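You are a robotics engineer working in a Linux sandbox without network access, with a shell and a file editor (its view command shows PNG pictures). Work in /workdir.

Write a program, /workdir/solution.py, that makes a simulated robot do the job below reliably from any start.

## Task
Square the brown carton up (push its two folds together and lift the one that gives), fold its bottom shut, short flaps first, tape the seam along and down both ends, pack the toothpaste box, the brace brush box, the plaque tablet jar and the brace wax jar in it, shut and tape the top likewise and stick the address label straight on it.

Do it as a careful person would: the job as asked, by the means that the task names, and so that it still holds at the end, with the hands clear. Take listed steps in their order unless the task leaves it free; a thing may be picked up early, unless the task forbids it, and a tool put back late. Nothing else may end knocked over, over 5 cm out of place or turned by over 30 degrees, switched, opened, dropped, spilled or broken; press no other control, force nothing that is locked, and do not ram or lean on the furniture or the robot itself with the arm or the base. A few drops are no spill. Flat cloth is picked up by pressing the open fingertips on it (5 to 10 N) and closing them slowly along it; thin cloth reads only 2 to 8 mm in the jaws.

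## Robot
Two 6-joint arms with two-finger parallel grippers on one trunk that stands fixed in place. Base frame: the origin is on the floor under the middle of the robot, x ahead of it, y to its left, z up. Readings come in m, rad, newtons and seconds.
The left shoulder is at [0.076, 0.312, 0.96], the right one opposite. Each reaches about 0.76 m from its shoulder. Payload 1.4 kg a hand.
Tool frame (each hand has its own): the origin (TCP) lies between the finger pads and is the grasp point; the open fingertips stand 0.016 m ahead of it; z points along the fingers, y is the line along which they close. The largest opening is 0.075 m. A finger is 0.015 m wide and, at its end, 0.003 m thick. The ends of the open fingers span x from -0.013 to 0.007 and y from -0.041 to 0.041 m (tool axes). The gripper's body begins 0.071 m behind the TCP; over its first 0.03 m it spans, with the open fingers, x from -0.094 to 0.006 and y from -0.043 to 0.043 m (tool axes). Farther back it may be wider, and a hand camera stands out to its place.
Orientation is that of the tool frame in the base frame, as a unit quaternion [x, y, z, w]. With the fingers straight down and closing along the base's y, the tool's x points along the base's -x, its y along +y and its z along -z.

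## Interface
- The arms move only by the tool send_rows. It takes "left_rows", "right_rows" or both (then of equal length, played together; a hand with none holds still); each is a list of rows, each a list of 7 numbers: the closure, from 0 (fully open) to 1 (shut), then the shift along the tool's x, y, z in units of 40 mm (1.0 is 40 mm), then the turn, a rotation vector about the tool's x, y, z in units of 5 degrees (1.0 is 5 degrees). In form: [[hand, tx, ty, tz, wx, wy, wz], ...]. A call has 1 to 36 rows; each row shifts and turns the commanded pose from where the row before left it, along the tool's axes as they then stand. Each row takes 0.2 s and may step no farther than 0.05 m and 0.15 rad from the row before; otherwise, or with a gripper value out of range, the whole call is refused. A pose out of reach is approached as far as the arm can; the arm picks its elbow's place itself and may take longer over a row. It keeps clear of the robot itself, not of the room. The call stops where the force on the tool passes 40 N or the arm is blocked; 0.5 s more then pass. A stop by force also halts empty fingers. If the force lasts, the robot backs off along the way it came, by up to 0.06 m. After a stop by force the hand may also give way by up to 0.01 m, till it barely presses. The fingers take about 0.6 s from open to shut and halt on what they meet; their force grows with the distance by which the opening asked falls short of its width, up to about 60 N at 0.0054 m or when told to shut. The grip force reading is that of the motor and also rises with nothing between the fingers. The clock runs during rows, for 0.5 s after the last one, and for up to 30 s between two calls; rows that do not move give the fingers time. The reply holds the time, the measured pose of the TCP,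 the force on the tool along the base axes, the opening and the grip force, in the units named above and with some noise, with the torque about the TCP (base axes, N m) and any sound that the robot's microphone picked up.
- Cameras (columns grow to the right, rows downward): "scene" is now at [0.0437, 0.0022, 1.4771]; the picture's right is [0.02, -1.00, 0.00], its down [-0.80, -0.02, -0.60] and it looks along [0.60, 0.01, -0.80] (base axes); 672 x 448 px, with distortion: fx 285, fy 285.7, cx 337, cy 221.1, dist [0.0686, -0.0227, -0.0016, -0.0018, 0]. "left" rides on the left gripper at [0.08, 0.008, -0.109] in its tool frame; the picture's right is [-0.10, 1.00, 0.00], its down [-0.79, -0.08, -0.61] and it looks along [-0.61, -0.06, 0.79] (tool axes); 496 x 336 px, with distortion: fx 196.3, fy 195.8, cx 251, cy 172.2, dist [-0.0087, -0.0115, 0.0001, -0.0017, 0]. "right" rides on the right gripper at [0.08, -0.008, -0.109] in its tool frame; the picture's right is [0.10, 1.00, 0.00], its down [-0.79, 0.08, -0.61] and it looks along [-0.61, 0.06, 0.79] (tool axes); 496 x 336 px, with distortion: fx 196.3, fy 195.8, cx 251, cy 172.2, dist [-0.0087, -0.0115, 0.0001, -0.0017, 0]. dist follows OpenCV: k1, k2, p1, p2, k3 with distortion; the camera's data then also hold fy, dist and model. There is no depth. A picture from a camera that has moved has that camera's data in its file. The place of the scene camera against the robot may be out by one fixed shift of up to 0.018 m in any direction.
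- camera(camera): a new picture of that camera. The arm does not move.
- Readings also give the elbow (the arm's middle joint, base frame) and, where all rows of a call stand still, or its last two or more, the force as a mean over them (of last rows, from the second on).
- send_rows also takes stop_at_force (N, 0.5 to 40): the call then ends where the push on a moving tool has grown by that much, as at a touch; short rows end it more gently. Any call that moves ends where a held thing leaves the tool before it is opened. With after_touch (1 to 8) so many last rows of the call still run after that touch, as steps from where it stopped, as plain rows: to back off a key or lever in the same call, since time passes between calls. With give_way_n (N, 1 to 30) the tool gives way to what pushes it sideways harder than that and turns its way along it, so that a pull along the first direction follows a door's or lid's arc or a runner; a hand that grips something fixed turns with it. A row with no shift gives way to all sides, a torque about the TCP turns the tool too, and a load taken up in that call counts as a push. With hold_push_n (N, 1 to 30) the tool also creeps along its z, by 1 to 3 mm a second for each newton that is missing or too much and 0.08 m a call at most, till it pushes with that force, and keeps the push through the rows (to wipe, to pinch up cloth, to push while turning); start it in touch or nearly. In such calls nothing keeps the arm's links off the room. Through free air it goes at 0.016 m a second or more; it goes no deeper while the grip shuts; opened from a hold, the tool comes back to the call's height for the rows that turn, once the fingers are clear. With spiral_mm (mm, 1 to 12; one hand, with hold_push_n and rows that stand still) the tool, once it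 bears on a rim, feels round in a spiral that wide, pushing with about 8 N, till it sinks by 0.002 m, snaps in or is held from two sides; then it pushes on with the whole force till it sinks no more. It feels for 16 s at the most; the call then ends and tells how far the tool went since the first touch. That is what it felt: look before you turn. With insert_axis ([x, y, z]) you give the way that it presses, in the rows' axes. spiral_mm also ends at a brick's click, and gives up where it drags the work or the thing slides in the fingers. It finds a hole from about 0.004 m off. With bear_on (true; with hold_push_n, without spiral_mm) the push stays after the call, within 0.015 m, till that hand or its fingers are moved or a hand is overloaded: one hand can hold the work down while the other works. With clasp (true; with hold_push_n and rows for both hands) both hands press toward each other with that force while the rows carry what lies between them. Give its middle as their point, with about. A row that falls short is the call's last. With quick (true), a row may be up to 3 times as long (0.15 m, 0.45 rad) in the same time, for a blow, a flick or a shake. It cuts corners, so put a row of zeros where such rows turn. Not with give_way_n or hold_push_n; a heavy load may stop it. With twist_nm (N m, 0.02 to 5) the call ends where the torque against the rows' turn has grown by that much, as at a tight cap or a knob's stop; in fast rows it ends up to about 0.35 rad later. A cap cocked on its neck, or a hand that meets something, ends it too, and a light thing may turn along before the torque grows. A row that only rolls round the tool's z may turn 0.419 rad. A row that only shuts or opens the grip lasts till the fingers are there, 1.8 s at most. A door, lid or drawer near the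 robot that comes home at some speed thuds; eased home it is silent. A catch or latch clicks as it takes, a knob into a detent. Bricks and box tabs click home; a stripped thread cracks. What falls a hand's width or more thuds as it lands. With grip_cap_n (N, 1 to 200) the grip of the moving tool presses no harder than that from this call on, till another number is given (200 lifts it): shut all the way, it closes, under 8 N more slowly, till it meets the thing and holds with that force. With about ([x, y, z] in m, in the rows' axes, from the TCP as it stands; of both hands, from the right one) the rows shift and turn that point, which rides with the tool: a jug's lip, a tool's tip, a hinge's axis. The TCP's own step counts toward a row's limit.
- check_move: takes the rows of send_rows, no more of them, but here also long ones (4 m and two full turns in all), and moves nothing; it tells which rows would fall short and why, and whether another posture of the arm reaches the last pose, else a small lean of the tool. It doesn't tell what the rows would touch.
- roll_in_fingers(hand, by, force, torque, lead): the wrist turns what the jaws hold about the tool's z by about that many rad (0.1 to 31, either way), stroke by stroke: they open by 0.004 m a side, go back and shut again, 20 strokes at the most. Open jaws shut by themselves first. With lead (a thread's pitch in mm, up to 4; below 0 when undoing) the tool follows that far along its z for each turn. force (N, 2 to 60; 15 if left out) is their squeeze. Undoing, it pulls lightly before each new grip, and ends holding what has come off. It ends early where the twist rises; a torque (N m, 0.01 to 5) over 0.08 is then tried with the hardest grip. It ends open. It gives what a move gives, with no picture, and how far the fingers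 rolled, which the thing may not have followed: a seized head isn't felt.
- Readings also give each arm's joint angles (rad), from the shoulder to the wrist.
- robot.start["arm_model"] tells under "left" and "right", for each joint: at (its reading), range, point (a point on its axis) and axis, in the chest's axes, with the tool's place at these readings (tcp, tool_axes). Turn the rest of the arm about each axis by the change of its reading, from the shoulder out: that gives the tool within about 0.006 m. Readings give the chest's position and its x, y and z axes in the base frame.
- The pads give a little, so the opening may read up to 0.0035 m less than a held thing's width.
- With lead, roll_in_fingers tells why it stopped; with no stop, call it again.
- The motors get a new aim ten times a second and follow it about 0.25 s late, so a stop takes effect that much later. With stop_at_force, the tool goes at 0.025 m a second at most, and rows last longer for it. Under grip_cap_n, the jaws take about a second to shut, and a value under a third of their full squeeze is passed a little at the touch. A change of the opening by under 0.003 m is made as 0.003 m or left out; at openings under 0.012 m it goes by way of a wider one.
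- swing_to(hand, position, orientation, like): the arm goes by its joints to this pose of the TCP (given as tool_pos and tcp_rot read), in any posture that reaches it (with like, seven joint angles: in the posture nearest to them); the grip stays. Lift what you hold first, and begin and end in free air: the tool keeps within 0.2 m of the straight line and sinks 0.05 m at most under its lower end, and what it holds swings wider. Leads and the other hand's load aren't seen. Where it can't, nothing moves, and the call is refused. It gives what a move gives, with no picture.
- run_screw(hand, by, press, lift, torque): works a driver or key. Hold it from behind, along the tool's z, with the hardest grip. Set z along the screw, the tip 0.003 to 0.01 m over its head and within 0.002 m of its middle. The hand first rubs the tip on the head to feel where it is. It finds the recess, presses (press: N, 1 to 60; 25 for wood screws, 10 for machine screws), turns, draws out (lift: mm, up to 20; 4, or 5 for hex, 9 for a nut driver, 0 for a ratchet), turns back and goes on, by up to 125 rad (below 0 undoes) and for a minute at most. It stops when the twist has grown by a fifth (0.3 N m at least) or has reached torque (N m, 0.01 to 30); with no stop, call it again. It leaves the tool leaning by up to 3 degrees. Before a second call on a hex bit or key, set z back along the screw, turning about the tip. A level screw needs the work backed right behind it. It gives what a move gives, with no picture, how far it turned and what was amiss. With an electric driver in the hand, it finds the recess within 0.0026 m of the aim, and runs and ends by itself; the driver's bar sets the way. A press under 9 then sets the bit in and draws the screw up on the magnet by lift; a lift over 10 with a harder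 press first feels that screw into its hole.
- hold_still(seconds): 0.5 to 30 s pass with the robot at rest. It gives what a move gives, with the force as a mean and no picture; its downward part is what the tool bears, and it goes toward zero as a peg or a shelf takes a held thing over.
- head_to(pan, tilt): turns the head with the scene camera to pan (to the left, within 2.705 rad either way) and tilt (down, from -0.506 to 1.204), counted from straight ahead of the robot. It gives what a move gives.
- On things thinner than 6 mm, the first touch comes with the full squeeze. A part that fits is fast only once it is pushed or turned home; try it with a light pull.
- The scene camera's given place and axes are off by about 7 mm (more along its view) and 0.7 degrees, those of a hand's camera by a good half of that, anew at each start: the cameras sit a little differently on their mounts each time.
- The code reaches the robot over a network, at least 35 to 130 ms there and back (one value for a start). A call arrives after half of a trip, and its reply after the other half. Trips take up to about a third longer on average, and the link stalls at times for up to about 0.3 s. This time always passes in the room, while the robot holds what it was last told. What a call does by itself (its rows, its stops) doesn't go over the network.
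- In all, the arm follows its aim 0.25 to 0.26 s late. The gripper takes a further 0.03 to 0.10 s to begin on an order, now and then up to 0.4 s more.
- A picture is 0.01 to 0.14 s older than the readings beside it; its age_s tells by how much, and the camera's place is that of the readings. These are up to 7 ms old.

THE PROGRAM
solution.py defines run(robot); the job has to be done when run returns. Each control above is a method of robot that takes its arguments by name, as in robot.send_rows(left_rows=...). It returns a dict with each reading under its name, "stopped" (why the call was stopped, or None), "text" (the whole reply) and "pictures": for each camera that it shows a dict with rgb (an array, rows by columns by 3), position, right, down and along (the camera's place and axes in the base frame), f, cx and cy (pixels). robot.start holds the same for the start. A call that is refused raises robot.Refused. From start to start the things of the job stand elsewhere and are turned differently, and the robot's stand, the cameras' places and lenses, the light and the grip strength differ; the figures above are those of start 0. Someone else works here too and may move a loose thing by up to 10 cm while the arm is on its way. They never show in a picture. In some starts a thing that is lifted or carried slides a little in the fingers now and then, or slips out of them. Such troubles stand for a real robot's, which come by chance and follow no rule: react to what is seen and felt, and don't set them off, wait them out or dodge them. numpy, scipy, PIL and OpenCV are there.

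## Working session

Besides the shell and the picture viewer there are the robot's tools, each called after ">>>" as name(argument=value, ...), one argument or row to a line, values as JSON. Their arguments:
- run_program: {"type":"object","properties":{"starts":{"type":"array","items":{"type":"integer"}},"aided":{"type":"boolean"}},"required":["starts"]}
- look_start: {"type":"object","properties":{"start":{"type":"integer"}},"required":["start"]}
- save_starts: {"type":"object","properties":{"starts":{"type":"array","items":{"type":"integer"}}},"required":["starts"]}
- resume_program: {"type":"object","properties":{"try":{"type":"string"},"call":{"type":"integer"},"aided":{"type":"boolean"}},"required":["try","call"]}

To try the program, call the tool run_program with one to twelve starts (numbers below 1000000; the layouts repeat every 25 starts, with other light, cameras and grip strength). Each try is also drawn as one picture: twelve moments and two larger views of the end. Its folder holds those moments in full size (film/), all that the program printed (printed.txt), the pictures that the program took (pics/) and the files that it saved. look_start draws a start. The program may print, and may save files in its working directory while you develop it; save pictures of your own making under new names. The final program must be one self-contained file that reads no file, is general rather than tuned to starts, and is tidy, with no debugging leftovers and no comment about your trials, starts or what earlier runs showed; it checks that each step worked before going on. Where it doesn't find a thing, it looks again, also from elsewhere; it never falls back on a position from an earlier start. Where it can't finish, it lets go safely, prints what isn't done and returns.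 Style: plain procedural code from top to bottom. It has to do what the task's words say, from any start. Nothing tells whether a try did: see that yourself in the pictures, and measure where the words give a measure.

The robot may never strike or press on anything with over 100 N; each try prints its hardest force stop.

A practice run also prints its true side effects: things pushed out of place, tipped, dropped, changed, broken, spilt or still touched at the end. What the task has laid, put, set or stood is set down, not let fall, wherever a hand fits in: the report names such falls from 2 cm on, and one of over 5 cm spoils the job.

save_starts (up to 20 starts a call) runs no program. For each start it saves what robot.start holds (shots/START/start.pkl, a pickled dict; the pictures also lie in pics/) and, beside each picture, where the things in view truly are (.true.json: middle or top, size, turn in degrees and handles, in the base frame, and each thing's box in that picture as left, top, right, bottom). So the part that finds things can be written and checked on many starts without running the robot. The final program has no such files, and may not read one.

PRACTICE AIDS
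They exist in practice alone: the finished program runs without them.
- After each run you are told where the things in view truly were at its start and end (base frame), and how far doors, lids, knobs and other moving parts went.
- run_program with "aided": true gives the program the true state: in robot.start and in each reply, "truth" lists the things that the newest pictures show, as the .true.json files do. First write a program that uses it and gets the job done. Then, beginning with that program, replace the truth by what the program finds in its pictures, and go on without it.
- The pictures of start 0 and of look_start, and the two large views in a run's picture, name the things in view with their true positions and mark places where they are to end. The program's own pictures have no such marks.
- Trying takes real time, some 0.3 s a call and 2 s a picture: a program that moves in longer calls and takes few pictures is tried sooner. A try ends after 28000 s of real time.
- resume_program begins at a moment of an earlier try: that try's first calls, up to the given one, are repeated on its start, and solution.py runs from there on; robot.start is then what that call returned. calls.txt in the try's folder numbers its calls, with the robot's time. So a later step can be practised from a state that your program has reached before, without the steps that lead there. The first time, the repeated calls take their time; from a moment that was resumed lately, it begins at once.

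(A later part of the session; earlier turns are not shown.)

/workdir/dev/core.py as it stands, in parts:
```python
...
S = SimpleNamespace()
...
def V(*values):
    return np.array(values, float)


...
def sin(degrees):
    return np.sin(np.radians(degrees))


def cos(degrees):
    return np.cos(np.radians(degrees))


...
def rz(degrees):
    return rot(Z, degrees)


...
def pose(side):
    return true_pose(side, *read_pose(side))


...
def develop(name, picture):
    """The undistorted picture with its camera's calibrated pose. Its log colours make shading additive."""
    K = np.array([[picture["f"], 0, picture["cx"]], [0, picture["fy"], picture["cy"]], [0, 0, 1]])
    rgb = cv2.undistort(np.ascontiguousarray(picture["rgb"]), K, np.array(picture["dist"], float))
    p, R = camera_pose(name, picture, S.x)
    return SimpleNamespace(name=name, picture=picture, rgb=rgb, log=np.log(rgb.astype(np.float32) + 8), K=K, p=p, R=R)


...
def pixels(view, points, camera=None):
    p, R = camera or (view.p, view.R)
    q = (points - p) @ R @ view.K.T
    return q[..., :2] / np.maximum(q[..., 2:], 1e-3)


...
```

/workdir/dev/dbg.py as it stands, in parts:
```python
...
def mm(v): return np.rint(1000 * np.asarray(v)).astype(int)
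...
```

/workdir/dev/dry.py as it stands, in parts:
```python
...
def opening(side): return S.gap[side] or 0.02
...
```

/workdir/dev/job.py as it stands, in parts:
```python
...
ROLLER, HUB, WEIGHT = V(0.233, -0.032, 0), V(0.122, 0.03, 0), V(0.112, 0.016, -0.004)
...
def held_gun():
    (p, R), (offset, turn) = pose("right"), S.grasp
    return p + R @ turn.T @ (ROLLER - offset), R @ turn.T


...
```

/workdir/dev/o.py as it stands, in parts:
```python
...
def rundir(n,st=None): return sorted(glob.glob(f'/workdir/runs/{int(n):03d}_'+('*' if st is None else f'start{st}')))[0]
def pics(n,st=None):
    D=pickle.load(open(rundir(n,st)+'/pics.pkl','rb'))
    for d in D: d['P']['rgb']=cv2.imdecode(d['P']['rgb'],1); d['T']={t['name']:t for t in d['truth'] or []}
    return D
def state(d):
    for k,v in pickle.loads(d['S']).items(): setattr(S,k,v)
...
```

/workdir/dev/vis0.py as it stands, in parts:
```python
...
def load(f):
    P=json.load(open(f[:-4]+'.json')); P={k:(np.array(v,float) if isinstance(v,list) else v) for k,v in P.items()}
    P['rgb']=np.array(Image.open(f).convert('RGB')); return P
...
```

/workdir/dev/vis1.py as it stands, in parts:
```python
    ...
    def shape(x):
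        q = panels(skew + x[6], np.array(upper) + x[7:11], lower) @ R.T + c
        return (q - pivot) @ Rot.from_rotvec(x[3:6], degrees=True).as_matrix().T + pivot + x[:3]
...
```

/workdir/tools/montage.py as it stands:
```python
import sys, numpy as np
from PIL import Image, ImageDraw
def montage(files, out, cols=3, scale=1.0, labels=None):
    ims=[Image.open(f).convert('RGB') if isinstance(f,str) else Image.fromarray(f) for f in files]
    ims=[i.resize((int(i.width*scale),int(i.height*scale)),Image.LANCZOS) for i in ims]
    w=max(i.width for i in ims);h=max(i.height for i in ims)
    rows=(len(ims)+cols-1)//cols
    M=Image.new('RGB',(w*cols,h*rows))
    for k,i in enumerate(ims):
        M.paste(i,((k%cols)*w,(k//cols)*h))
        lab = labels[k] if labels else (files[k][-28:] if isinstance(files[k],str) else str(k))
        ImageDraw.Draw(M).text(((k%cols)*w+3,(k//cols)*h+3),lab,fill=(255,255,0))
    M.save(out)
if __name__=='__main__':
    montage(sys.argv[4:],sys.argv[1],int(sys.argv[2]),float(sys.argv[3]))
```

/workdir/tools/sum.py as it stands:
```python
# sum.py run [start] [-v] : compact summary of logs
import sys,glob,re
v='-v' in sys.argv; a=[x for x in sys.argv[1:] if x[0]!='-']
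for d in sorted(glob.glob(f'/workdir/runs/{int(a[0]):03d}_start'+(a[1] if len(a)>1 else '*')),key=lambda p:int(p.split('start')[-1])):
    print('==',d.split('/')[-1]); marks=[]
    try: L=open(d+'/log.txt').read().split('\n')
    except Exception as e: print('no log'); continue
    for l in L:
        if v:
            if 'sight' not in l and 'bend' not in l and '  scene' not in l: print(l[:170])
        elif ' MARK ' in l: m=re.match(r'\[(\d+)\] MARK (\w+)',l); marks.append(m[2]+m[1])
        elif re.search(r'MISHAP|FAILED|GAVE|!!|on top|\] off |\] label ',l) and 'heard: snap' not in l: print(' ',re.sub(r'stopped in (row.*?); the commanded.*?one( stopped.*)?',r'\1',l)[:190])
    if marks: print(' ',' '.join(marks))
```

View /workdir/runs/098_start8/film.png

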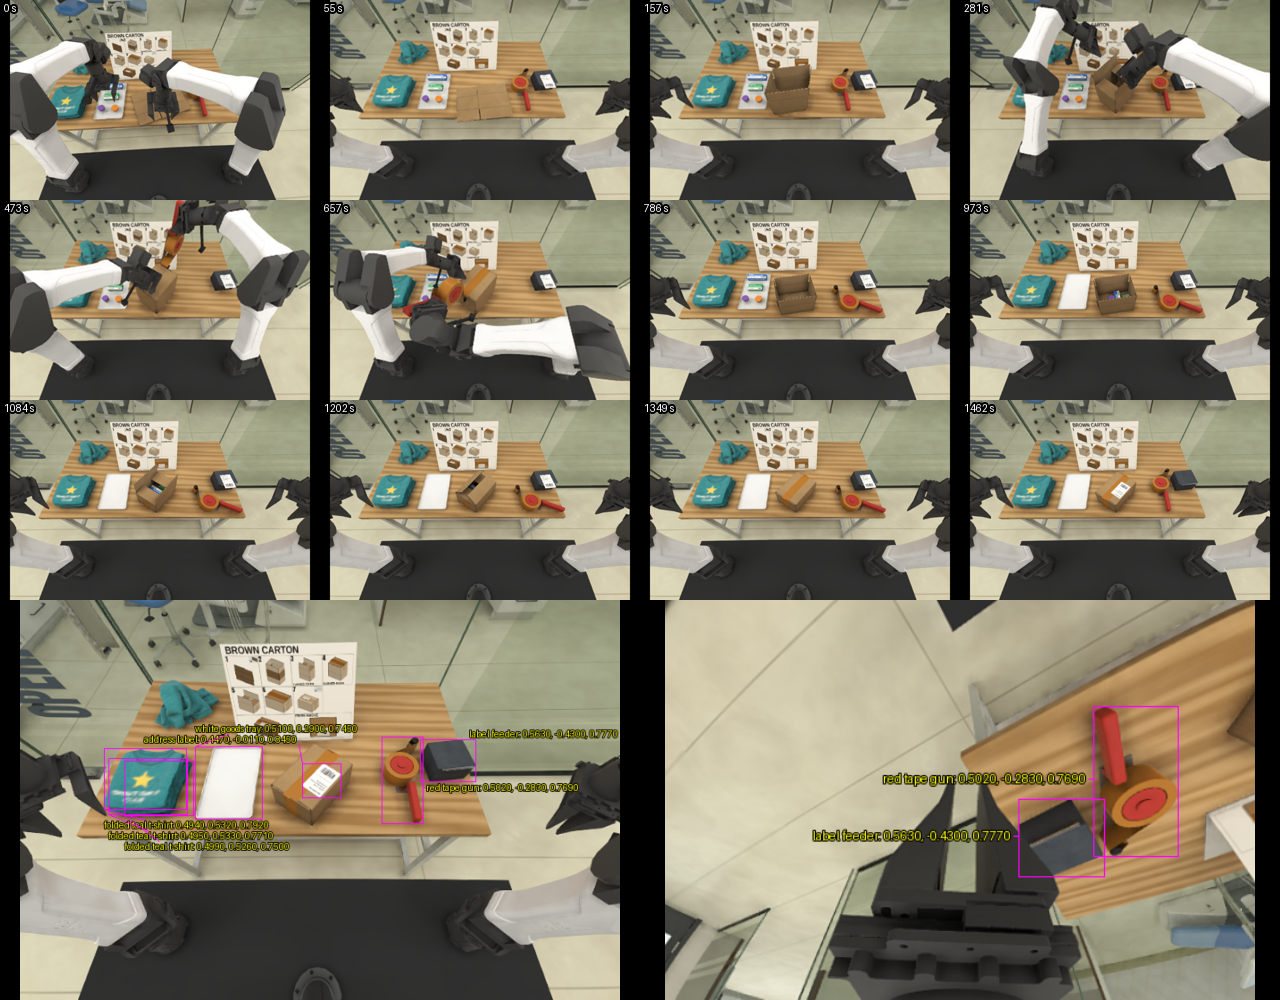

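```bash
cd /workdir; python3 tools/sum.py 98 8 -v | awk -F'[][]' '$2>=165 && $2<=268 || $2>=487 && $2<=545'
```

```text
[165] MARK far [462  17] yaw 54.7 skew 91.9 [49 90 53 91] err  
[176] park [ 385 -415  740] 66
[188] straddle [ 0 72 -3]
[189] press [  -2 -111  -46] 
[190] up [  -5 -111  -20] r
[192] land [  2 -92  10] rr
[193] mid [  5 -24  11] rr
[196] press [  -3 -109  -45] rrsr
[197] up [  -6 -109  -20] rrsrr
[200] land [  1 -90  10] rrsrrr
[201] mid [  4 -26  11] rrsrrr
[204] press [  -4 -106  -44] rrsrrrsrr
[205] up [  -7 -105  -20] rrsrrrsrrr
[209] land [  0 -90  10] rrsrrrsrrrr
[210] mid [  3 -29  10] rrsrrrsrrrr
[211] MISHAP the tape does not stick tape:1314
[211] then
[229] MARK again [457  19] yaw 54.5 skew 92.1 [55 88 42 94] err  
[241] straddle [-2 87 -4]
[242] press [  -1 -111  -45] r
[243] up [  -3 -112  -19] rrr
[245] land [  0 -89   9] rrrr
[246] mid [  2 -21  10] rrrrrr
[250] late [-2 76 13] rrrrrrrrrrrr
[252] hold [52 22 -5]
[253] end [-3 94 13] rrrrrrrrrrrrr
[254] edge [  0 123  -5] rrrrrrrrrrrrr
[255] down [ -5 108 -41] rrrrrrrrrrrrrrrr
[256] cut 42 [ -6 110 -45] rrrrrrrrrrrrrrrr
[257] cut 32 [ -3 113 -43] rrrrrrrrrrrrrrrrs
[258] off [ -3 146 -47] rrrrrrrrrrrrrrrrs
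[268]   seam 1.0
[268] MARK tape [457  19] yaw 55.1 skew 92.1 [90 90 90 90] err  
[487] MARK far [466  20] yaw 52.5 skew 87.0 [48 88 54 91] err  
[493] !! stopped in row 5 (right hand): the held thing left the tool; the commanded pose is now the measured one stopped in row 5 (right hand): the held thing left the to
[493] MISHAP a move was cut short (stopped in row 5 (right hand): the held thing left the tool; the commanded pose is now the measured one) tape:1311 take_gun:812
[493] then
[502] MARK again [466  20] yaw 52.5 skew 87.9 [48 89 53 92] err  
[514] straddle [-2 70 -4]
[516] press [  -1 -110  -41] rr
[517] up [  -1 -111  -16] rrr
[519] land [ -2 -91   9] rrrr
[520] mid [  1 -23   9] rrrrrr
[524] late [-4 74 12] rrrrrrrrrrrr
[526] hold [53 23 -5]
[527] end [-4 91 11] rrrrrrrrrrrrr
[528] edge [  0 122  -8] rrrrrrrrrrrrr
[529] down [ -2 112 -44] rrrrrrrrrrrrrrrr
[530] cut 42 [ -4 113 -48] rrrrrrrrrrrrrrrrsrsr
[531] cut 32 [ -2 116 -47] rrrrrrrrrrrrrrrrsrsrs
[532] off [ -1 142 -48] rrrrrrrrrrrrrrrrsrsrs
[542]   seam 1.0
[542] MARK tape [464  20] yaw 52.8 skew 86.7 [90 90 90 90] err  
```

```bash
cd /workdir; for s in 10 11 12; do echo == $s; python3 tools/sum.py 98 $s -v | grep -E '\] (straddle|press|up|land|mid|late|hold|end|edge|down|cut|off|  seam) '; done; ls runs/098_start8 runs/098_start8/film | head -50
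```

```text
== 10
[213] straddle [ 2 68 -1]
[214] press [  -1 -111  -42] r
[215] up [  -3 -111  -17] rrr
[217] land [ -2 -91   9] rrrr
[218] mid [  3 -23  10] rrrrrr
[222] late [-2 76 12] rrrrrrrrrrrr
[224] hold [50 21 -1]
[225] end [-3 94 12] rrrrrrrrrrrrr
[226] edge [  3 122  -6] rrrrrrrrrrrrr
[227] down [ -2 111 -44] rrrrrrrrrrrrrrrr
[228] cut 42 [  0 112 -48] rrrrrrrrrrrrrrrr
[229] cut 32 [  2 115 -45] rrrrrrrrrrrrrrrrs
[230] off [  1 141 -48] rrrrrrrrrrrrrrrrs
[240]   seam 1.0
[444] straddle [-1 71 -2]
[446] press [   2 -108  -43] r
[447] up [   1 -110  -18] rrr
[449] land [  2 -89   8] rrrr
[450] mid [  6 -19  10] rrrrrr
[454] late [ 1 75 11] rrrrrrrrrrr
[456] hold [48 24 -1]
[457] end [ 1 94 11] rrrrrrrrrrrrr
[458] edge [  6 122  -8] rrrrrrrrrrrrr
[459] down [  1 114 -46] rrrrrrrrrrrrrrrr
[460] cut 42 [  1 114 -47] rrrrrrrrrrrrrrrrsr
[461] cut 32 [  4 117 -46] rrrrrrrrrrrrrrrrsrs
[462] off [  3 141 -47] rrrrrrrrrrrrrrrrsrs
[472]   seam 1.0
== 11
[193] straddle [ 1 70 -3]
[195] press [  -1 -109  -46] r
[196] up [  -3 -110  -17] rrr
[198] land [  4 -94  15] rrrr
[199] mid [  8 -29  16] rrrrrr
[203] late [ 0 73 14] rrrrrrrrrrr
[205] hold [53 26 -5]
[206] end [-1 90 14] rrrrrrrrrrrr
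[207] edge [  2 120  -7] rrrrrrrrrrrr
[208] down [  1 115 -48] rrrrrrrrrrrrrrr
[209] cut 42 [  2 115 -48] rrrrrrrrrrrrrrrs
[210] off [  1 138 -50] rrrrrrrrrrrrrrrs
[220]   seam 1.0
[452] straddle [ 3 71 -3]
[454] press [   6 -109  -43] r
[455] up [   4 -110  -19] rr
[457] land [  1 -89   4] rrr
[458] mid [  1 -18   5] rrrrr
[462] late [ 0 77  7] rrrrrrrrrrr
[464] hold [55 26 -5]
[465] end [ 0 95  7] rrrrrrrrrrrr
[466] edge [  3 120 -12] rrrrrrrrrrrr
[467] down [ -4 109 -47] rrrrrrrrrrrrrrr
[468] cut 42 [ -1 110 -49] rrrrrrrrrrrrrrr
[469] cut 32 [  0 113 -47] rrrrrrrrrrrrrrrs
[470] off [  3 138 -46] rrrrrrrrrrrrrrrs
[480]   seam 1.0
== 12
[179] straddle [ 3 66 -2]
[181] press [  -2 -112  -42] rr
[182] up [  -4 -112  -14] rrrr
[184] land [ -3 -90  10] rrrrr
[185] mid [  0 -24  11] rrrrrrr
[189] late [-4 75 11] rrrrrrrrrrrrr
[191] hold [52 20 -2]
[192] end [-5 93 10] rrrrrrrrrrrrrr
[193] edge [  2 124  -7] rrrrrrrrrrrrrr
[194] down [ -2 110 -41] rrrrrrrrrrrrrrrrr
[195] cut 42 [ -1 111 -44] rrrrrrrrrrrrrrrrr
[196] cut 32 [ -1 114 -42] rrrrrrrrrrrrrrrrrs
[197] off [  0 143 -46] rrrrrrrrrrrrrrrrrs
[207]   seam 1.0
[423] straddle [ 5 67 -2]
[425] press [  -2 -111  -39] r
[426] up [  -2 -112  -16] rr
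[428] land [ -3 -93   9] rrr
[429] mid [  1 -27  10] rrrrr
[433] late [-3 70 10] rrrrrrrrrr
[435] hold [52 20 -2]
[436] end [-3 89 10] rrrrrrrrrrr
[437] edge [  3 119  -8] rrrrrrrrrrr
[438] down [  1 113 -48] rrrrrrrrrrrrrr
[439] cut 42 [  2 114 -47] rrrrrrrrrrrrrr
[440] cut 32 [  3 117 -45] rrrrrrrrrrrrrrs
[441] off [  0 136 -47] rrrrrrrrrrrrrrs
[451]   seam 1.0
runs/098_start8:
calls.txt
film
film.png
log.txt
pics
pics.pkl
printed.txt
snap.pkl
solution.py

runs/098_start8/film:
00_0s.png
01_55s.png
02_157s.png
03_281s.png
04_473s.png
05_657s.png
06_786s.png
07_973s.png
08_1084s.png
09_1202s.png
10_1349s.png
11_1462s.png
```

```bash
cd /workdir; cat > tmp/a.py <<'E'
exec(open('/workdir/dev/o.py').read())
D=pics(98,8)
print([(d['n'],d['name']) for d in D if 165<d['n']<270])
sel=[d for d in D if 178<d['n']<270 and d['name']!='scene']
ims=[d['P']['rgb'] for d in sel]
montage(ims,'/workdir/tmp/m.png',3,1.0,[f"{d['n']} {d['name']}" for d in sel])
E
python3 tmp/a.py; sed -n 176,212p runs/098_start8/calls.txt | cut -c1-150
```

```text
[(167, 'right'), (178, 'right'), (186, 'left'), (223, 'scene'), (224, 'scene'), (226, 'left'), (228, 'right'), (231, 'right'), (239, 'left'), (268, 'scene')]
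176 387.8 s send_rows
177 393.6 s send_rows
178 393.6 s camera
179 395.8 s send_rows
180 397.4 s send_rows
181 398.9 s send_rows
182 400.5 s send_rows
183 406.1 s send_rows
184 407.7 s send_rows
185 411.2 s send_rows
186 411.3 s camera
187 412.8 s send_rows
188 419.0 s send_rows
189 426.8 s send_rows
190 429.8 s send_rows
191 436.8 s send_rows
192 443.1 s send_rows
193 446.5 s send_rows
194 452.4 s send_rows
195 460.2 s send_rows
196 462.0 s send_rows
197 464.9 s send_rows
198 472.8 s send_rows
199 473.5 s send_rows
200 480.7 s send_rows
201 484.1 s send_rows
202 490.3 s send_rows
203 498.1 s send_rows
204 501.0 s send_rows
205 504.0 s send_rows
206 511.9 s send_rows
207 513.6 s send_rows
208 521.4 s send_rows
209 522.2 s send_rows
210 525.5 s send_rows
211 531.9 s send_rows
212 533.7 s send_rows
```

View /workdir/tmp/m.png

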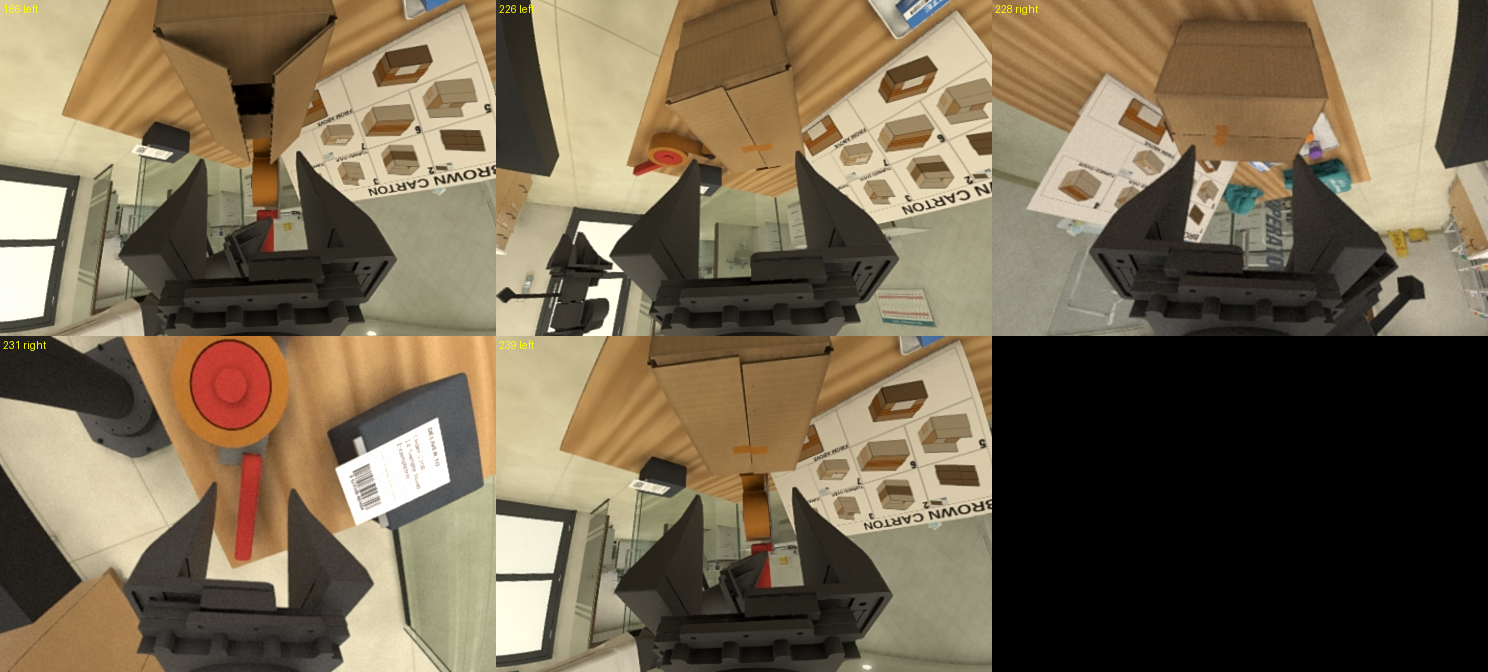

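```bash
cd /workdir; cat > tmp/a.py <<'E'
exec(open('/workdir/dev/o.py').read())
D={d['n']:d for d in pics(98,8)}
def top(d,h=0.175,box=None):
    state(d); v=develop(d['name'],d['P']); b=box or S.box
    us=np.arange(0.13,-0.13,-0.0005); vs=np.arange(0.09,-0.09,-0.0005)
    P=b.c+np.stack(np.broadcast_arrays(vs[:,None],us[None,:],h),-1)@rz(b.yaw).T
    return cv2.remap(v.rgb,pixels(v,P).astype(np.float32),None,cv2.INTER_CUBIC)
state(D[268]); b=S.box
ims=[top(D[n],box=b) for n in (224,226,228,239,268)]
f=cv2.imread('/workdir/runs/098_start8/film/04_473s.png')[...,::-1]
print(f.shape)
ims.append(cv2.resize(f[:f.shape[0]*6//10,f.shape[1]*3//10:f.shape[1]*8//10],(520,360)))
montage(ims,'/workdir/tmp/m.png',3,1.0,['224','226','228','239','268','film'])
E
python3 tmp/a.py
```

```text
(400, 640, 3)
```

View /workdir/tmp/m.png

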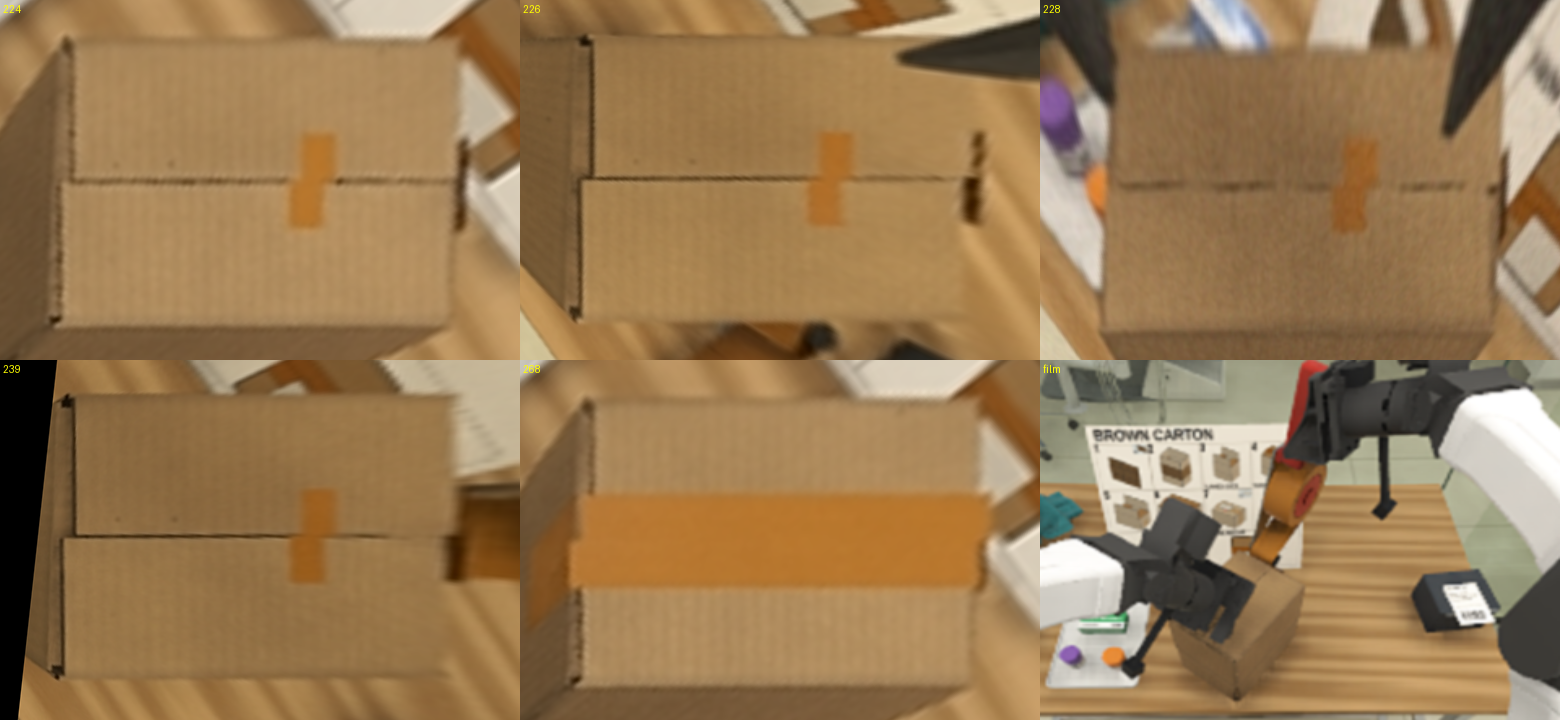

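```bash
cd /workdir; cat > tmp/a.py <<'E'
exec(open('/workdir/dev/o.py').read())
ims=[];labs=[]
for st,ns in ((8,(186,239,512)),(10,(211,)),(11,(191,)),(12,(177,))):
  for d in pics(98,st):
    if d['name']=='left' and min(abs(d['n']-n) for n in ns)<3:
        state(d); v=develop('left',d['P']); r,G=held_gun(); o=r-G@ROLLER
        z=6; im=cv2.resize(v.rgb,None,fx=z,fy=z,interpolation=cv2.INTER_CUBIC)
        def dots(P,col):
            for u in pixels(v,o+np.array(P)@G.T): cv2.circle(im,tuple(np.rint(((u+0.5)*z-0.5)).astype(int)),2,col,-1)
        for s in (-0.024,0.024):
            dots([HUB+V(0.057*cos(a),0.057*sin(a),s) for a in range(0,360,10)],(0,255,255))
            dots([ROLLER+V(0.012*cos(a),0.012*sin(a),s) for a in range(0,360,20)],(0,255,0))
        dots([V(x,0.011,s) for x in np.linspace(-0.065,0.065,12) for s in (-0.015,0.015)],(255,255,255))
        c=np.rint(pixels(v,o+G@HUB)*z).astype(int)
        ims.append(im[c[1]-330:c[1]+330,c[0]-130:c[0]+130]); labs.append(f"{st}:{d['n']} {opening('right')*1000:.1f}")
montage(ims,'/workdir/tmp/m.png',6,1.0,labs)
E
python3 tmp/a.py; python3 - <<'E'
import pickle,numpy as np
for n in range(186,250):
    s=pickle.loads(pickle.load(open('/workdir/runs/098_start8/snap.pkl','rb'))[n]) if n in (189,190,191,192,193,194,200,201,209,210,242,243,245,246) else None
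    if s: r=s['reply']; print(n,r['right_contact_force'],r['right_wrist_torque'],r['right_gripper_width'],r['right_grip_force'],r['left_contact_force'],np.round(np.degrees(r['right_joint angles'])))
E
```

```text
189 [3.4, -5.2, -4.6] [-0.75, -0.85, -0.19] 0.0217 58.5 [-2.6, 2.1, 15.4] [11. 37.  0. 65. 19. 48. -7.]
190 [5.3, -2.9, -3.7] [-0.62, -0.68, -0.17] 0.0217 59.2 [-4.0, 2.2, 15.4] [11. 38.  0. 57. 27. 48. -7.]
191 [-0.2, -0.4, -6.0] [0.01, 0.06, 0.02] 0.0217 59.0 [0.3, 1.2, 15.1] [ 13.  34.   0.  55.  29.  52. -10.]
192 [0.8, 0.3, 4.8] [0.15, 0.26, -0.03] 0.0217 59.2 [0.3, 0.5, 16.0] [ 17.  26.   0.  69.  22.  56. -12.]
193 [1.6, -0.9, 3.8] [0.06, 0.13, 0.0] 0.0217 59.1 [-0.2, 0.4, 15.7] [25. 16.  0. 83. 15. 64. -9.]
194 [-2.6, -0.2, -4.5] [0.02, 0.07, 0.01] 0.0217 59.6 [-0.2, 0.4, 17.4] [10. 39.  0. 60. 21. 47. -9.]
200 [-0.4, 0.3, 5.3] [0.15, 0.29, -0.02] 0.0217 59.0 [0.1, 1.3, 15.2] [ 17.  26.   0.  69.  22.  56. -12.]
201 [3.2, -0.8, 4.9] [0.05, 0.1, 0.04] 0.0217 58.7 [0.3, 1.5, 16.8] [25. 16.  0. 83. 16. 64. -9.]
209 [-1.6, -0.6, 6.0] [0.18, 0.29, 0.01] 0.0217 59.2 [0.7, 0.0, 15.3] [ 17.  26.   0.  68.  23.  56. -12.]
210 [0.2, -2.0, 5.4] [0.01, 0.1, -0.02] 0.0217 58.6 [-0.5, 0.2, 15.9] [25. 16.  0. 83. 16. 64. -9.]
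242 [8.3, -3.9, -2.7] [-0.78, -0.88, 0.03] 0.0217 58.8 [-6.5, 5.1, 19.9] [11. 35.  0. 68. 18. 48. -7.]
243 [4.1, -3.6, -5.9] [-0.65, -0.82, -0.08] 0.0217 58.6 [-5.9, 5.5, 19.8] [11. 36.  0. 59. 25. 48. -7.]
245 [-0.2, -0.3, 2.6] [0.1, 0.26, -0.05] 0.0217 58.8 [-2.9, 2.6, 20.1] [ 17.  25.   0.  70.  22.  56. -11.]
246 [2.6, -0.4, 4.9] [0.0, 0.23, 0.04] 0.0217 58.9 [-2.3, 3.1, 20.3] [25. 15.  0. 84. 16. 64. -8.]
```

View /workdir/tmp/m.png

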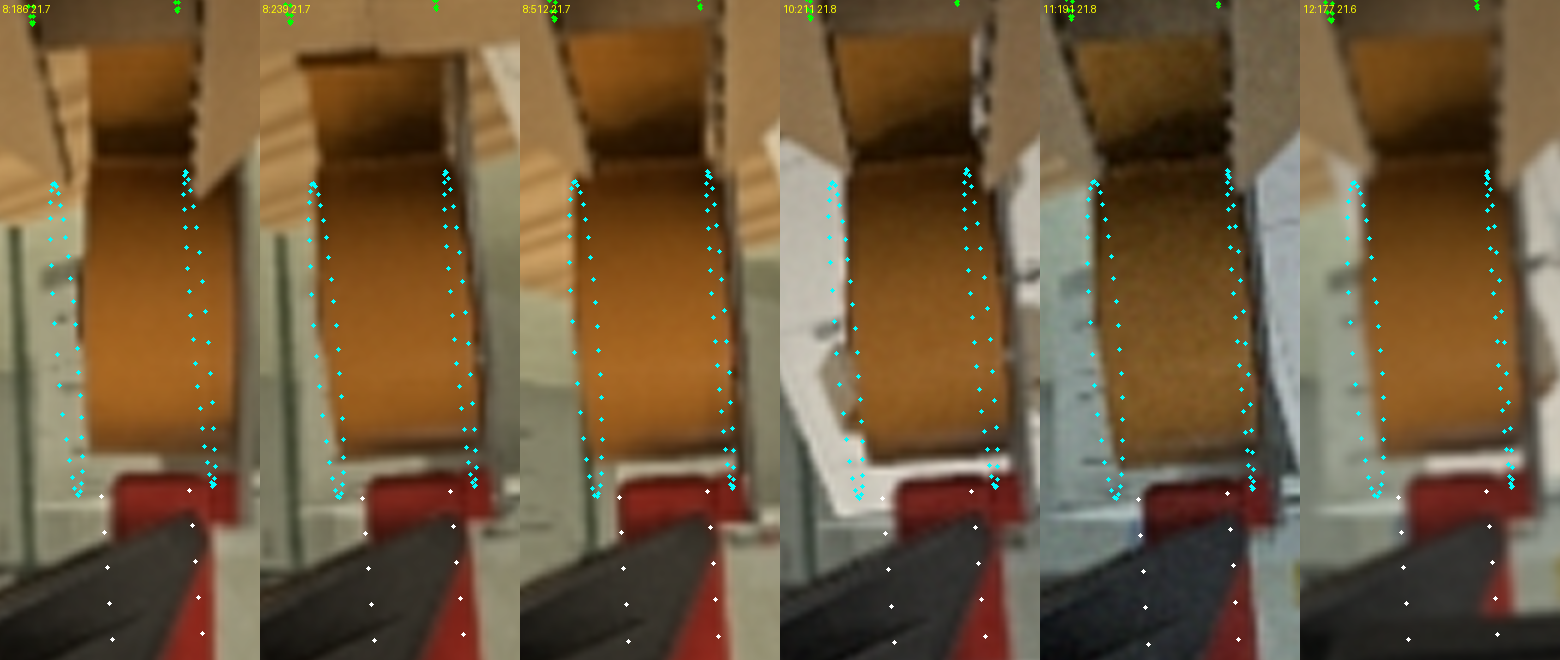

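```bash
cd /workdir
ls runs | tail -40 | tr '\n' ' '; cat > tmp/a.py <<'E'
exec(open('/workdir/dev/o.py').read())
ims=[];labs=[]
D=pics(95,5)
print([(d['n'],d['name']) for d in D if d['n']>235])
for d in D:
    if d['n']>242 and len(ims)<2 and (not ims or d['name']!=labs[-1].split()[-1]): ims.append(d['P']['rgb']); labs.append(f"{d['n']} {d['name']}")
for r in (87,88):
    try:
        D=pics(r,0); print(r,[(d['n'],d['name']) for d in D][-12:]); d=[d for d in D if d['name']=='scene'][-1]; ims.append(d['P']['rgb']); labs.append(f"{r} {d['n']}"); print(d['T'].get('red tape gun'))
    except Exception as e: print(r,e)
ims=[cv2.resize(i[60:330,150:600] if i.shape[1]>600 else i,(780,468),interpolation=cv2.INTER_CUBIC) for i in ims]
montage(ims,'/workdir/tmp/m.png',2,1.0,labs)
E
python3 tmp/a.py
```

```text
077_start1 078_start1 079_start1 080_start1 081_start1 082_start1 083_start1 084_start1 085_start1 086_start0 087_start0 087_start2 087_start4 088_start0 088_start2 088_start4 088_start9 089_start2 089_start9 090_start2 090_start9 091_start2 092_start3 093_start17 093_start3 093_start7 093_start9 094_start14 094_start17 094_start7 095_start17 095_start5 095_start6 095_start7 096_start6 097_start6 098_start10 098_start11 098_start12 098_start8 [(245, 'scene'), (246, 'scene'), (248, 'left'), (250, 'right'), (253, 'right'), (255, 'scene'), (256, 'scene'), (257, 'scene'), (259, 'left'), (261, 'right'), (264, 'right'), (266, 'scene'), (267, 'scene'), (268, 'scene'), (270, 'left'), (272, 'right'), (275, 'right'), (277, 'scene')]
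87 [(145, 'scene'), (147, 'scene'), (149, 'scene'), (151, 'scene'), (154, 'scene'), (157, 'scene'), (159, 'scene'), (161, 'scene'), (163, 'scene'), (165, 'scene'), (168, 'scene'), (170, 'right')]
{'name': 'red tape gun', 'centre': [0.508, -0.314, 0.769], 'size': [0.307, 0.125, 0.058], 'yaw': -2.0, 'tilt': 0, 'foot_top_z': [0.74, 0.798], 'handles': [[0.414, -0.328, 0.769]]}
88 [(301, 'scene'), (302, 'scene'), (304, 'right'), (312, 'left'), (315, 'scene'), (317, 'scene'), (319, 'scene'), (321, 'scene'), (326, 'scene'), (328, 'right'), (330, 'scene'), (331, 'scene')]
None
```

View /workdir/tmp/m.png

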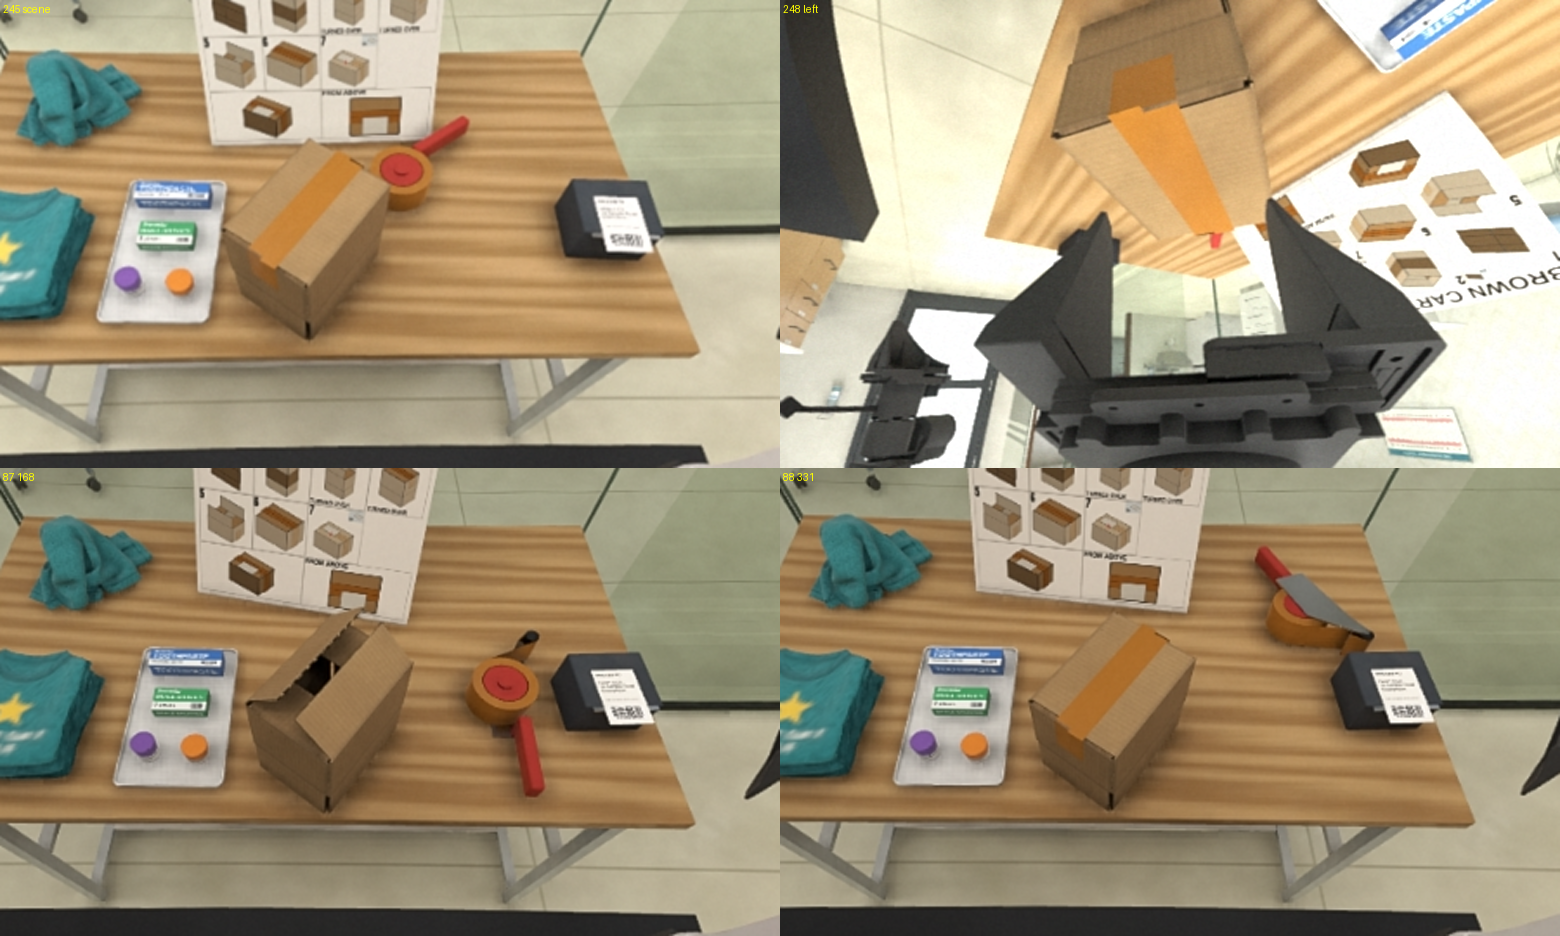

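```bash
cd /workdir; grep -n '!!\|MISHAP' runs/088_start0/log.txt runs/095_start5/log.txt runs/087_start0/log.txt | cut -c1-260; cat > tmp/a.py <<'E'
exec(open('/workdir/dev/o.py').read())
for run,st,ns in ((95,5,range(236,244)),(88,0,range(170,176)),(88,0,range(245,275)),(98,8,range(490,494))):
    snap=pickle.load(open(rundir(run,st)+'/snap.pkl','rb')); print(run,st)
    for n in ns:
        if n in snap:
            for k,v in pickle.loads(snap[n]).items(): setattr(S,k,v)
            if hasattr(S,'grasp'):
                r,G=held_gun(); print(n,mm(r),np.round(G[:,0],2),np.round(G[:,2],2),mm(pose('right')[0]),S.reply['right_gripper_width'],S.reply['right_grip_force'],S.reply['text'][:60].replace('\n',' '))
E
python3 tmp/a.py
```

```text
runs/088_start0/log.txt:84:[246] MISHAP the tape does not hold tape:1216
runs/088_start0/log.txt:103:[300] MISHAP the tape does not hold tape:1216
runs/088_start0/log.txt:111:[320] !! stopped in row 31 (right hand): the held thing left the tool; the commanded pose is now the measured one stopped in row 31 (right hand): the held thing left the tool; the commanded pose is now the measured one
runs/088_start0/log.txt:112:[320] MISHAP a move was cut short (stopped in row 31 (right hand): the held thing left the tool; the commanded pose is now the measured one) tape:1209 tape_first_end:1171
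runs/088_start0/log.txt:116:[330] MISHAP the tape gun is not to be seen tape:1208 take_gun:778
runs/095_start5/log.txt:52:[107] MISHAP the short flaps do not bend fold_short_flaps:1098 break_short_creases:1087
runs/095_start5/log.txt:118:[242] !! stopped in row 7 (right hand): the held thing left the tool; the commanded pose is now the measured one heard: thud / stopped in row 7 (right hand): the held thing left the tool; the commanded pose is now the measured one
runs/095_start5/log.txt:119:[242] MISHAP a move was cut short (stopped in row 7 (right hand): the held thing left the tool; the commanded pose is now the measured one) tape:1297 lay_gun:822 swing:312
runs/095_start5/log.txt:126:[255] MISHAP the tape gun is not to be seen tape:1290 take_gun:803
runs/095_start5/log.txt:133:[266] MISHAP the tape gun is not to be seen tape:1290 take_gun:803
runs/095_start5/log.txt:140:[277] MISHAP the tape gun is not to be seen tape:1290 take_gun:803
runs/087_start0/log.txt:67:[174] !! stopped in row 4 (right hand): the held thing left the tool; the commanded pose is now the measured one stopped in row 4 (right hand): the held thing left the tool; the commanded pose is now the measured one
95 5
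236 [375  80 870] [ 0.55 -0.41 -0.73] [-0.59 -0.81  0.  ] [ 293  143 1028] 0.0218 53.1 t: 555.0 left_tool_pos: [0.4782, 0.0823, 0.9222] left_tcp_ro
237 [374  84 872] [ 0.45 -0.32 -0.84] [-0.59 -0.81 -0.  ] [ 313  129 1045] 0.0218 52.7 t: 557.5 left_tool_pos: [0.4782, 0.0823, 0.9222] left_tcp_ro
238 [350  98 868] [ 0.52 -0.37 -0.77] [-0.58 -0.82  0.  ] [ 274  155 1032] 0.0218 52.6 t: 559.9 left_tool_pos: [0.4781, 0.0823, 0.9222] left_tcp_ro
239 [350  98 869] [ 0.52 -0.37 -0.77] [-0.58 -0.82  0.  ] [ 274  155 1032] 0.0218 53.1 t: 565.3 left_tool_pos: [0.5035, 0.1116, 0.986] left_tcp_rot
240 [350  99 869] [ 0.52 -0.37 -0.77] [-0.58 -0.82  0.  ] [ 274  155 1032] 0.0218 53.0 t: 569.1 left_tool_pos: [0.2474, 0.4566, 1.0038] left_tcp_ro
241 [ 533 -165  931] [ 0.    0.01 -1.  ] [-0.58 -0.81 -0.01] [ 559 -183 1117] 0.0218 53.1 t: 574.0 left_tool_pos: [0.2471, 0.4557, 1.0043] left_tcp_ro
242 [ 456 -183  916] [-0.41  0.32 -0.85] [-0.83 -0.52  0.2 ] [ 546 -266 1059] 0.0 40.8 t: 575.9 left_tool_pos: [0.2472, 0.4557, 1.0043] left_tcp_ro
243 [ 424 -212  937] [-0.42  0.32 -0.85] [-0.83 -0.52  0.21] [ 515 -296 1079] 0.0 40.8 t: 577.1 left_tool_pos: [0.2473, 0.4557, 1.0043] left_tcp_ro
88 0
170 [281 122 867] [-0.66  0.7  -0.26] [-0.56 -0.23  0.8 ] [416 -58 908] 0.0506 2.9 t: 281.7 left_tool_pos: [0.4734, 0.0214, 0.9682] left_tcp_ro
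171 [281 121 867] [-0.66  0.7  -0.26] [-0.56 -0.23  0.8 ] [415 -59 908] 0.0506 3.1 t: 282.8 left_tool_pos: [0.4713, 0.0181, 0.9655] left_tcp_ro
172 [281 121 867] [-0.66  0.7  -0.26] [-0.56 -0.23  0.8 ] [415 -59 908] 0.0506 3.1 t: 282.8 left_tool_pos: [0.4713, 0.0181, 0.9655] left_tcp_ro
173 [281 121 867] [-0.66  0.7  -0.26] [-0.56 -0.23  0.8 ] [415 -59 908] 0.0506 2.4 t: 283.9 left_tool_pos: [0.4659, 0.011, 0.9593] left_tcp_rot
174 [281 121 867] [-0.66  0.7  -0.26] [-0.56 -0.23  0.8 ] [415 -59 908] 0.0506 2.4 t: 283.9 left_tool_pos: [0.4659, 0.011, 0.9593] left_tcp_rot
175 [280 120 867] [-0.66  0.7  -0.26] [-0.56 -0.23  0.8 ] [414 -59 907] 0.0509 3.3 t: 285.1 left_tool_pos: [0.4624, 0.0057, 0.9514] left_tcp_ro
88 0
245 [ 116 -333  938] [-0.77  0.54 -0.34] [-0.28  0.19  0.94] [ 241 -460  999] 0.0547 0.1 t: 452.9 left_tool_pos: [0.2392, 0.456, 0.9988] left_tcp_rot
246 [ 116 -333  938] [-0.77  0.54 -0.34] [-0.28  0.19  0.94] [ 241 -460  999] 0.0547 0.1 t: 452.9 left_tool_pos: [0.2392, 0.456, 0.9988] left_tcp_rot
247 [ 116 -333  938] [-0.77  0.54 -0.34] [-0.28  0.19  0.94] [ 241 -460  999] 0.0547 0.1 t: 452.9 left_tool_pos: [0.2392, 0.456, 0.9988] left_tcp_rot
248 [ 116 -333  938] [-0.77  0.54 -0.34] [-0.28  0.19  0.94] [ 241 -460  999] 0.0547 0.1 t: 452.9 left_tool_pos: [0.2392, 0.456, 0.9988] left_tcp_rot
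249 [ 490 -240  868] [ 0.44  0.9  -0.  ] [0. 0. 1.] [ 379 -393  867] 0.0547 0.0 t: 459.0 left_tool_pos: [0.2391, 0.4559, 0.9988] left_tcp_ro
250 [ 490 -240  868] [ 0.44  0.9  -0.  ] [0. 0. 1.] [ 379 -393  867] 0.0547 0.0 t: 459.0 left_tool_pos: [0.2391, 0.4559, 0.9988] left_tcp_ro
251 [ 497 -242  770] [0.46 0.89 0.  ] [-0.  0.  1.] [ 383 -393  768] 0.0547 0.0 t: 461.2 left_tool_pos: [0.2391, 0.4559, 0.9988] left_tcp_ro
252 [ 497 -241  769] [ 0.46  0.89 -0.  ] [-0.  0.  1.] [ 383 -392  768] 0.0218 59.6 t: 463.0 left_tool_pos: [0.2391, 0.4559, 0.9988] left_tcp_ro
253 [ 497 -241  782] [ 0.46  0.89 -0.  ] [0. 0. 1.] [ 383 -392  780] 0.0218 60.0 t: 464.6 left_tool_pos: [0.2391, 0.4559, 0.9988] left_tcp_ro
254 [ 497 -280  869] [0.46 0.89 0.  ] [-0. -0.  1.] [ 383 -431  867] 0.0218 59.8 t: 466.2 left_tool_pos: [0.2391, 0.4559, 0.9988] left_tcp_ro
255 [ 521 -199  926] [-0.01  0.   -1.  ] [-0.58 -0.81  0.  ] [ 550 -216 1112] 0.0218 59.6 t: 471.8 left_tool_pos: [0.239, 0.4559, 0.9988] left_tcp_rot
256 [562 -95 858] [-0.12  0.08 -0.99] [-0.58 -0.82  0.01] [ 612 -126 1037] 0.0218 59.7 t: 473.6 left_tool_pos: [0.239, 0.4559, 0.9988] left_tcp_rot
257 [562 -95 858] [-0.12  0.08 -0.99] [-0.58 -0.82  0.01] [ 612 -126 1037] 0.0218 59.7 t: 477.4 left_tool_pos: [0.3954, 0.0347, 1.0202] left_tcp_ro
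258 [562 -95 858] [-0.12  0.08 -0.99] [-0.58 -0.82  0.01] [ 612 -127 1037] 0.0218 59.7 t: 477.4 left_tool_pos: [0.3954, 0.0347, 1.0202] left_tcp_ro
259 [562 -95 858] [-0.12  0.08 -0.99] [-0.58 -0.82  0.01] [ 612 -127 1037] 0.0218 60.6 t: 478.9 left_tool_pos: [0.3979, 0.0357, 0.9623] left_tcp_ro
260 [562 -95 858] [-0.12  0.08 -0.99] [-0.58 -0.82  0.01] [ 612 -126 1038] 0.0218 60.4 t: 485.1 left_tool_pos: [0.3841, 0.0459, 0.9221] left_tcp_ro
261 [562 -95 858] [-0.12  0.08 -0.99] [-0.58 -0.82  0.01] [ 612 -126 1038] 0.0218 60.4 t: 485.1 left_tool_pos: [0.3841, 0.0459, 0.9221] left_tcp_ro
262 [546 -81 860] [-0.13  0.09 -0.99] [-0.58 -0.81  0.  ] [ 596 -114 1039] 0.0218 60.6 t: 492.2 left_tool_pos: [0.3842, 0.0459, 0.9224] left_tcp_ro
263 [546 -81 860] [-0.13  0.09 -0.99] [-0.58 -0.81  0.  ] [ 596 -114 1039] 0.0218 60.6 t: 492.2 left_tool_pos: [0.3842, 0.0459, 0.9224] left_tcp_ro
264 [546 -83 898] [-0.13  0.08 -0.99] [-0.59 -0.81  0.01] [ 596 -115 1077] 0.0218 60.2 t: 496.1 left_tool_pos: [0.3842, 0.0459, 0.9224] left_tcp_ro
265 [546 -83 898] [-0.13  0.08 -0.99] [-0.59 -0.81  0.01] [ 596 -115 1077] 0.0218 60.2 t: 496.1 left_tool_pos: [0.3842, 0.0459, 0.9224] left_tcp_ro
266 [533 -71 932] [-0.01 -0.   -1.  ] [-0.58 -0.82  0.  ] [ 561  -87 1118] 0.0218 60.6 t: 503.7 left_tool_pos: [0.3843, 0.0458, 0.9224] left_tcp_ro
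267 [533 -72 923] [ 0. -0. -1.] [-0.58 -0.82  0.  ] [ 560  -88 1110] 0.0218 59.8 t: 507.9 left_tool_pos: [0.3844, 0.0458, 0.9224] left_tcp_ro
268 [533 -72 923] [ 0. -0. -1.] [-0.58 -0.82  0.  ] [ 560  -88 1110] 0.0218 59.8 t: 507.9 left_tool_pos: [0.3844, 0.0458, 0.9224] left_tcp_ro
269 [470 -24 924] [ 0.01 -0.   -1.  ] [-0.58 -0.82 -0.  ] [ 496  -41 1110] 0.0218 60.0 t: 511.6 left_tool_pos: [0.3845, 0.0458, 0.9224] left_tcp_ro
270 [470 -24 924] [ 0.01 -0.   -1.  ] [-0.58 -0.82 -0.  ] [ 496  -41 1110] 0.0218 60.0 t: 511.6 left_tool_pos: [0.3845, 0.0458, 0.9224] left_tcp_ro
271 [470 -24 924] [ 0.01 -0.   -1.  ] [-0.58 -0.81 -0.  ] [ 496  -41 1110] 0.0218 60.5 t: 516.2 left_tool_pos: [0.3967, 0.0358, 0.9671] left_tcp_ro
272 [469 -24 924] [ 0.01  0.   -1.  ] [-0.58 -0.82 -0.  ] [ 495  -41 1110] 0.0218 59.8 t: 518.6 left_tool_pos: [0.5068, 0.1116, 0.9661] left_tcp_ro
273 [398  21 923] [ 0.51 -0.37 -0.78] [-0.58 -0.81  0.  ] [ 324   77 1088] 0.0218 59.9 t: 526.5 left_tool_pos: [0.5078, 0.1122, 0.9668] left_tcp_ro
274 [389  27 923] [ 0.57 -0.41 -0.71] [-0.58 -0.81  0.01] [ 302   92 1077] 0.0218 60.5 t: 528.0 left_tool_pos: [0.5079, 0.1122, 0.9668] left_tcp_ro
98 8
490 [ 498 -228  769] [ 0.42  0.91 -0.01] [0.02 0.   1.  ] [ 390 -383  769] 0.055 0.1 t: 1193.2 left_tool_pos: [0.2515, 0.4601, 1.0019] left_tcp_r
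491 [ 500 -228  768] [ 0.43  0.9  -0.01] [0.02 0.   1.  ] [ 391 -382  768] 0.0217 59.2 t: 1194.8 left_tool_pos: [0.2515, 0.4601, 1.0019] left_tcp_r
492 [ 498 -228  782] [ 0.43  0.9  -0.01] [ 0.02 -0.    1.  ] [ 389 -383  781] 0.0217 59.0 t: 1196.4 left_tool_pos: [0.2514, 0.4601, 1.0019] left_tcp_r
493 [ 504 -244  880] [0.43 0.9  0.04] [-0.01 -0.04  1.  ] [ 394 -398  871] 0.0 43.9 t: 1197.7 left_tool_pos: [0.2514, 0.4601, 1.0018] left_tcp_r
```

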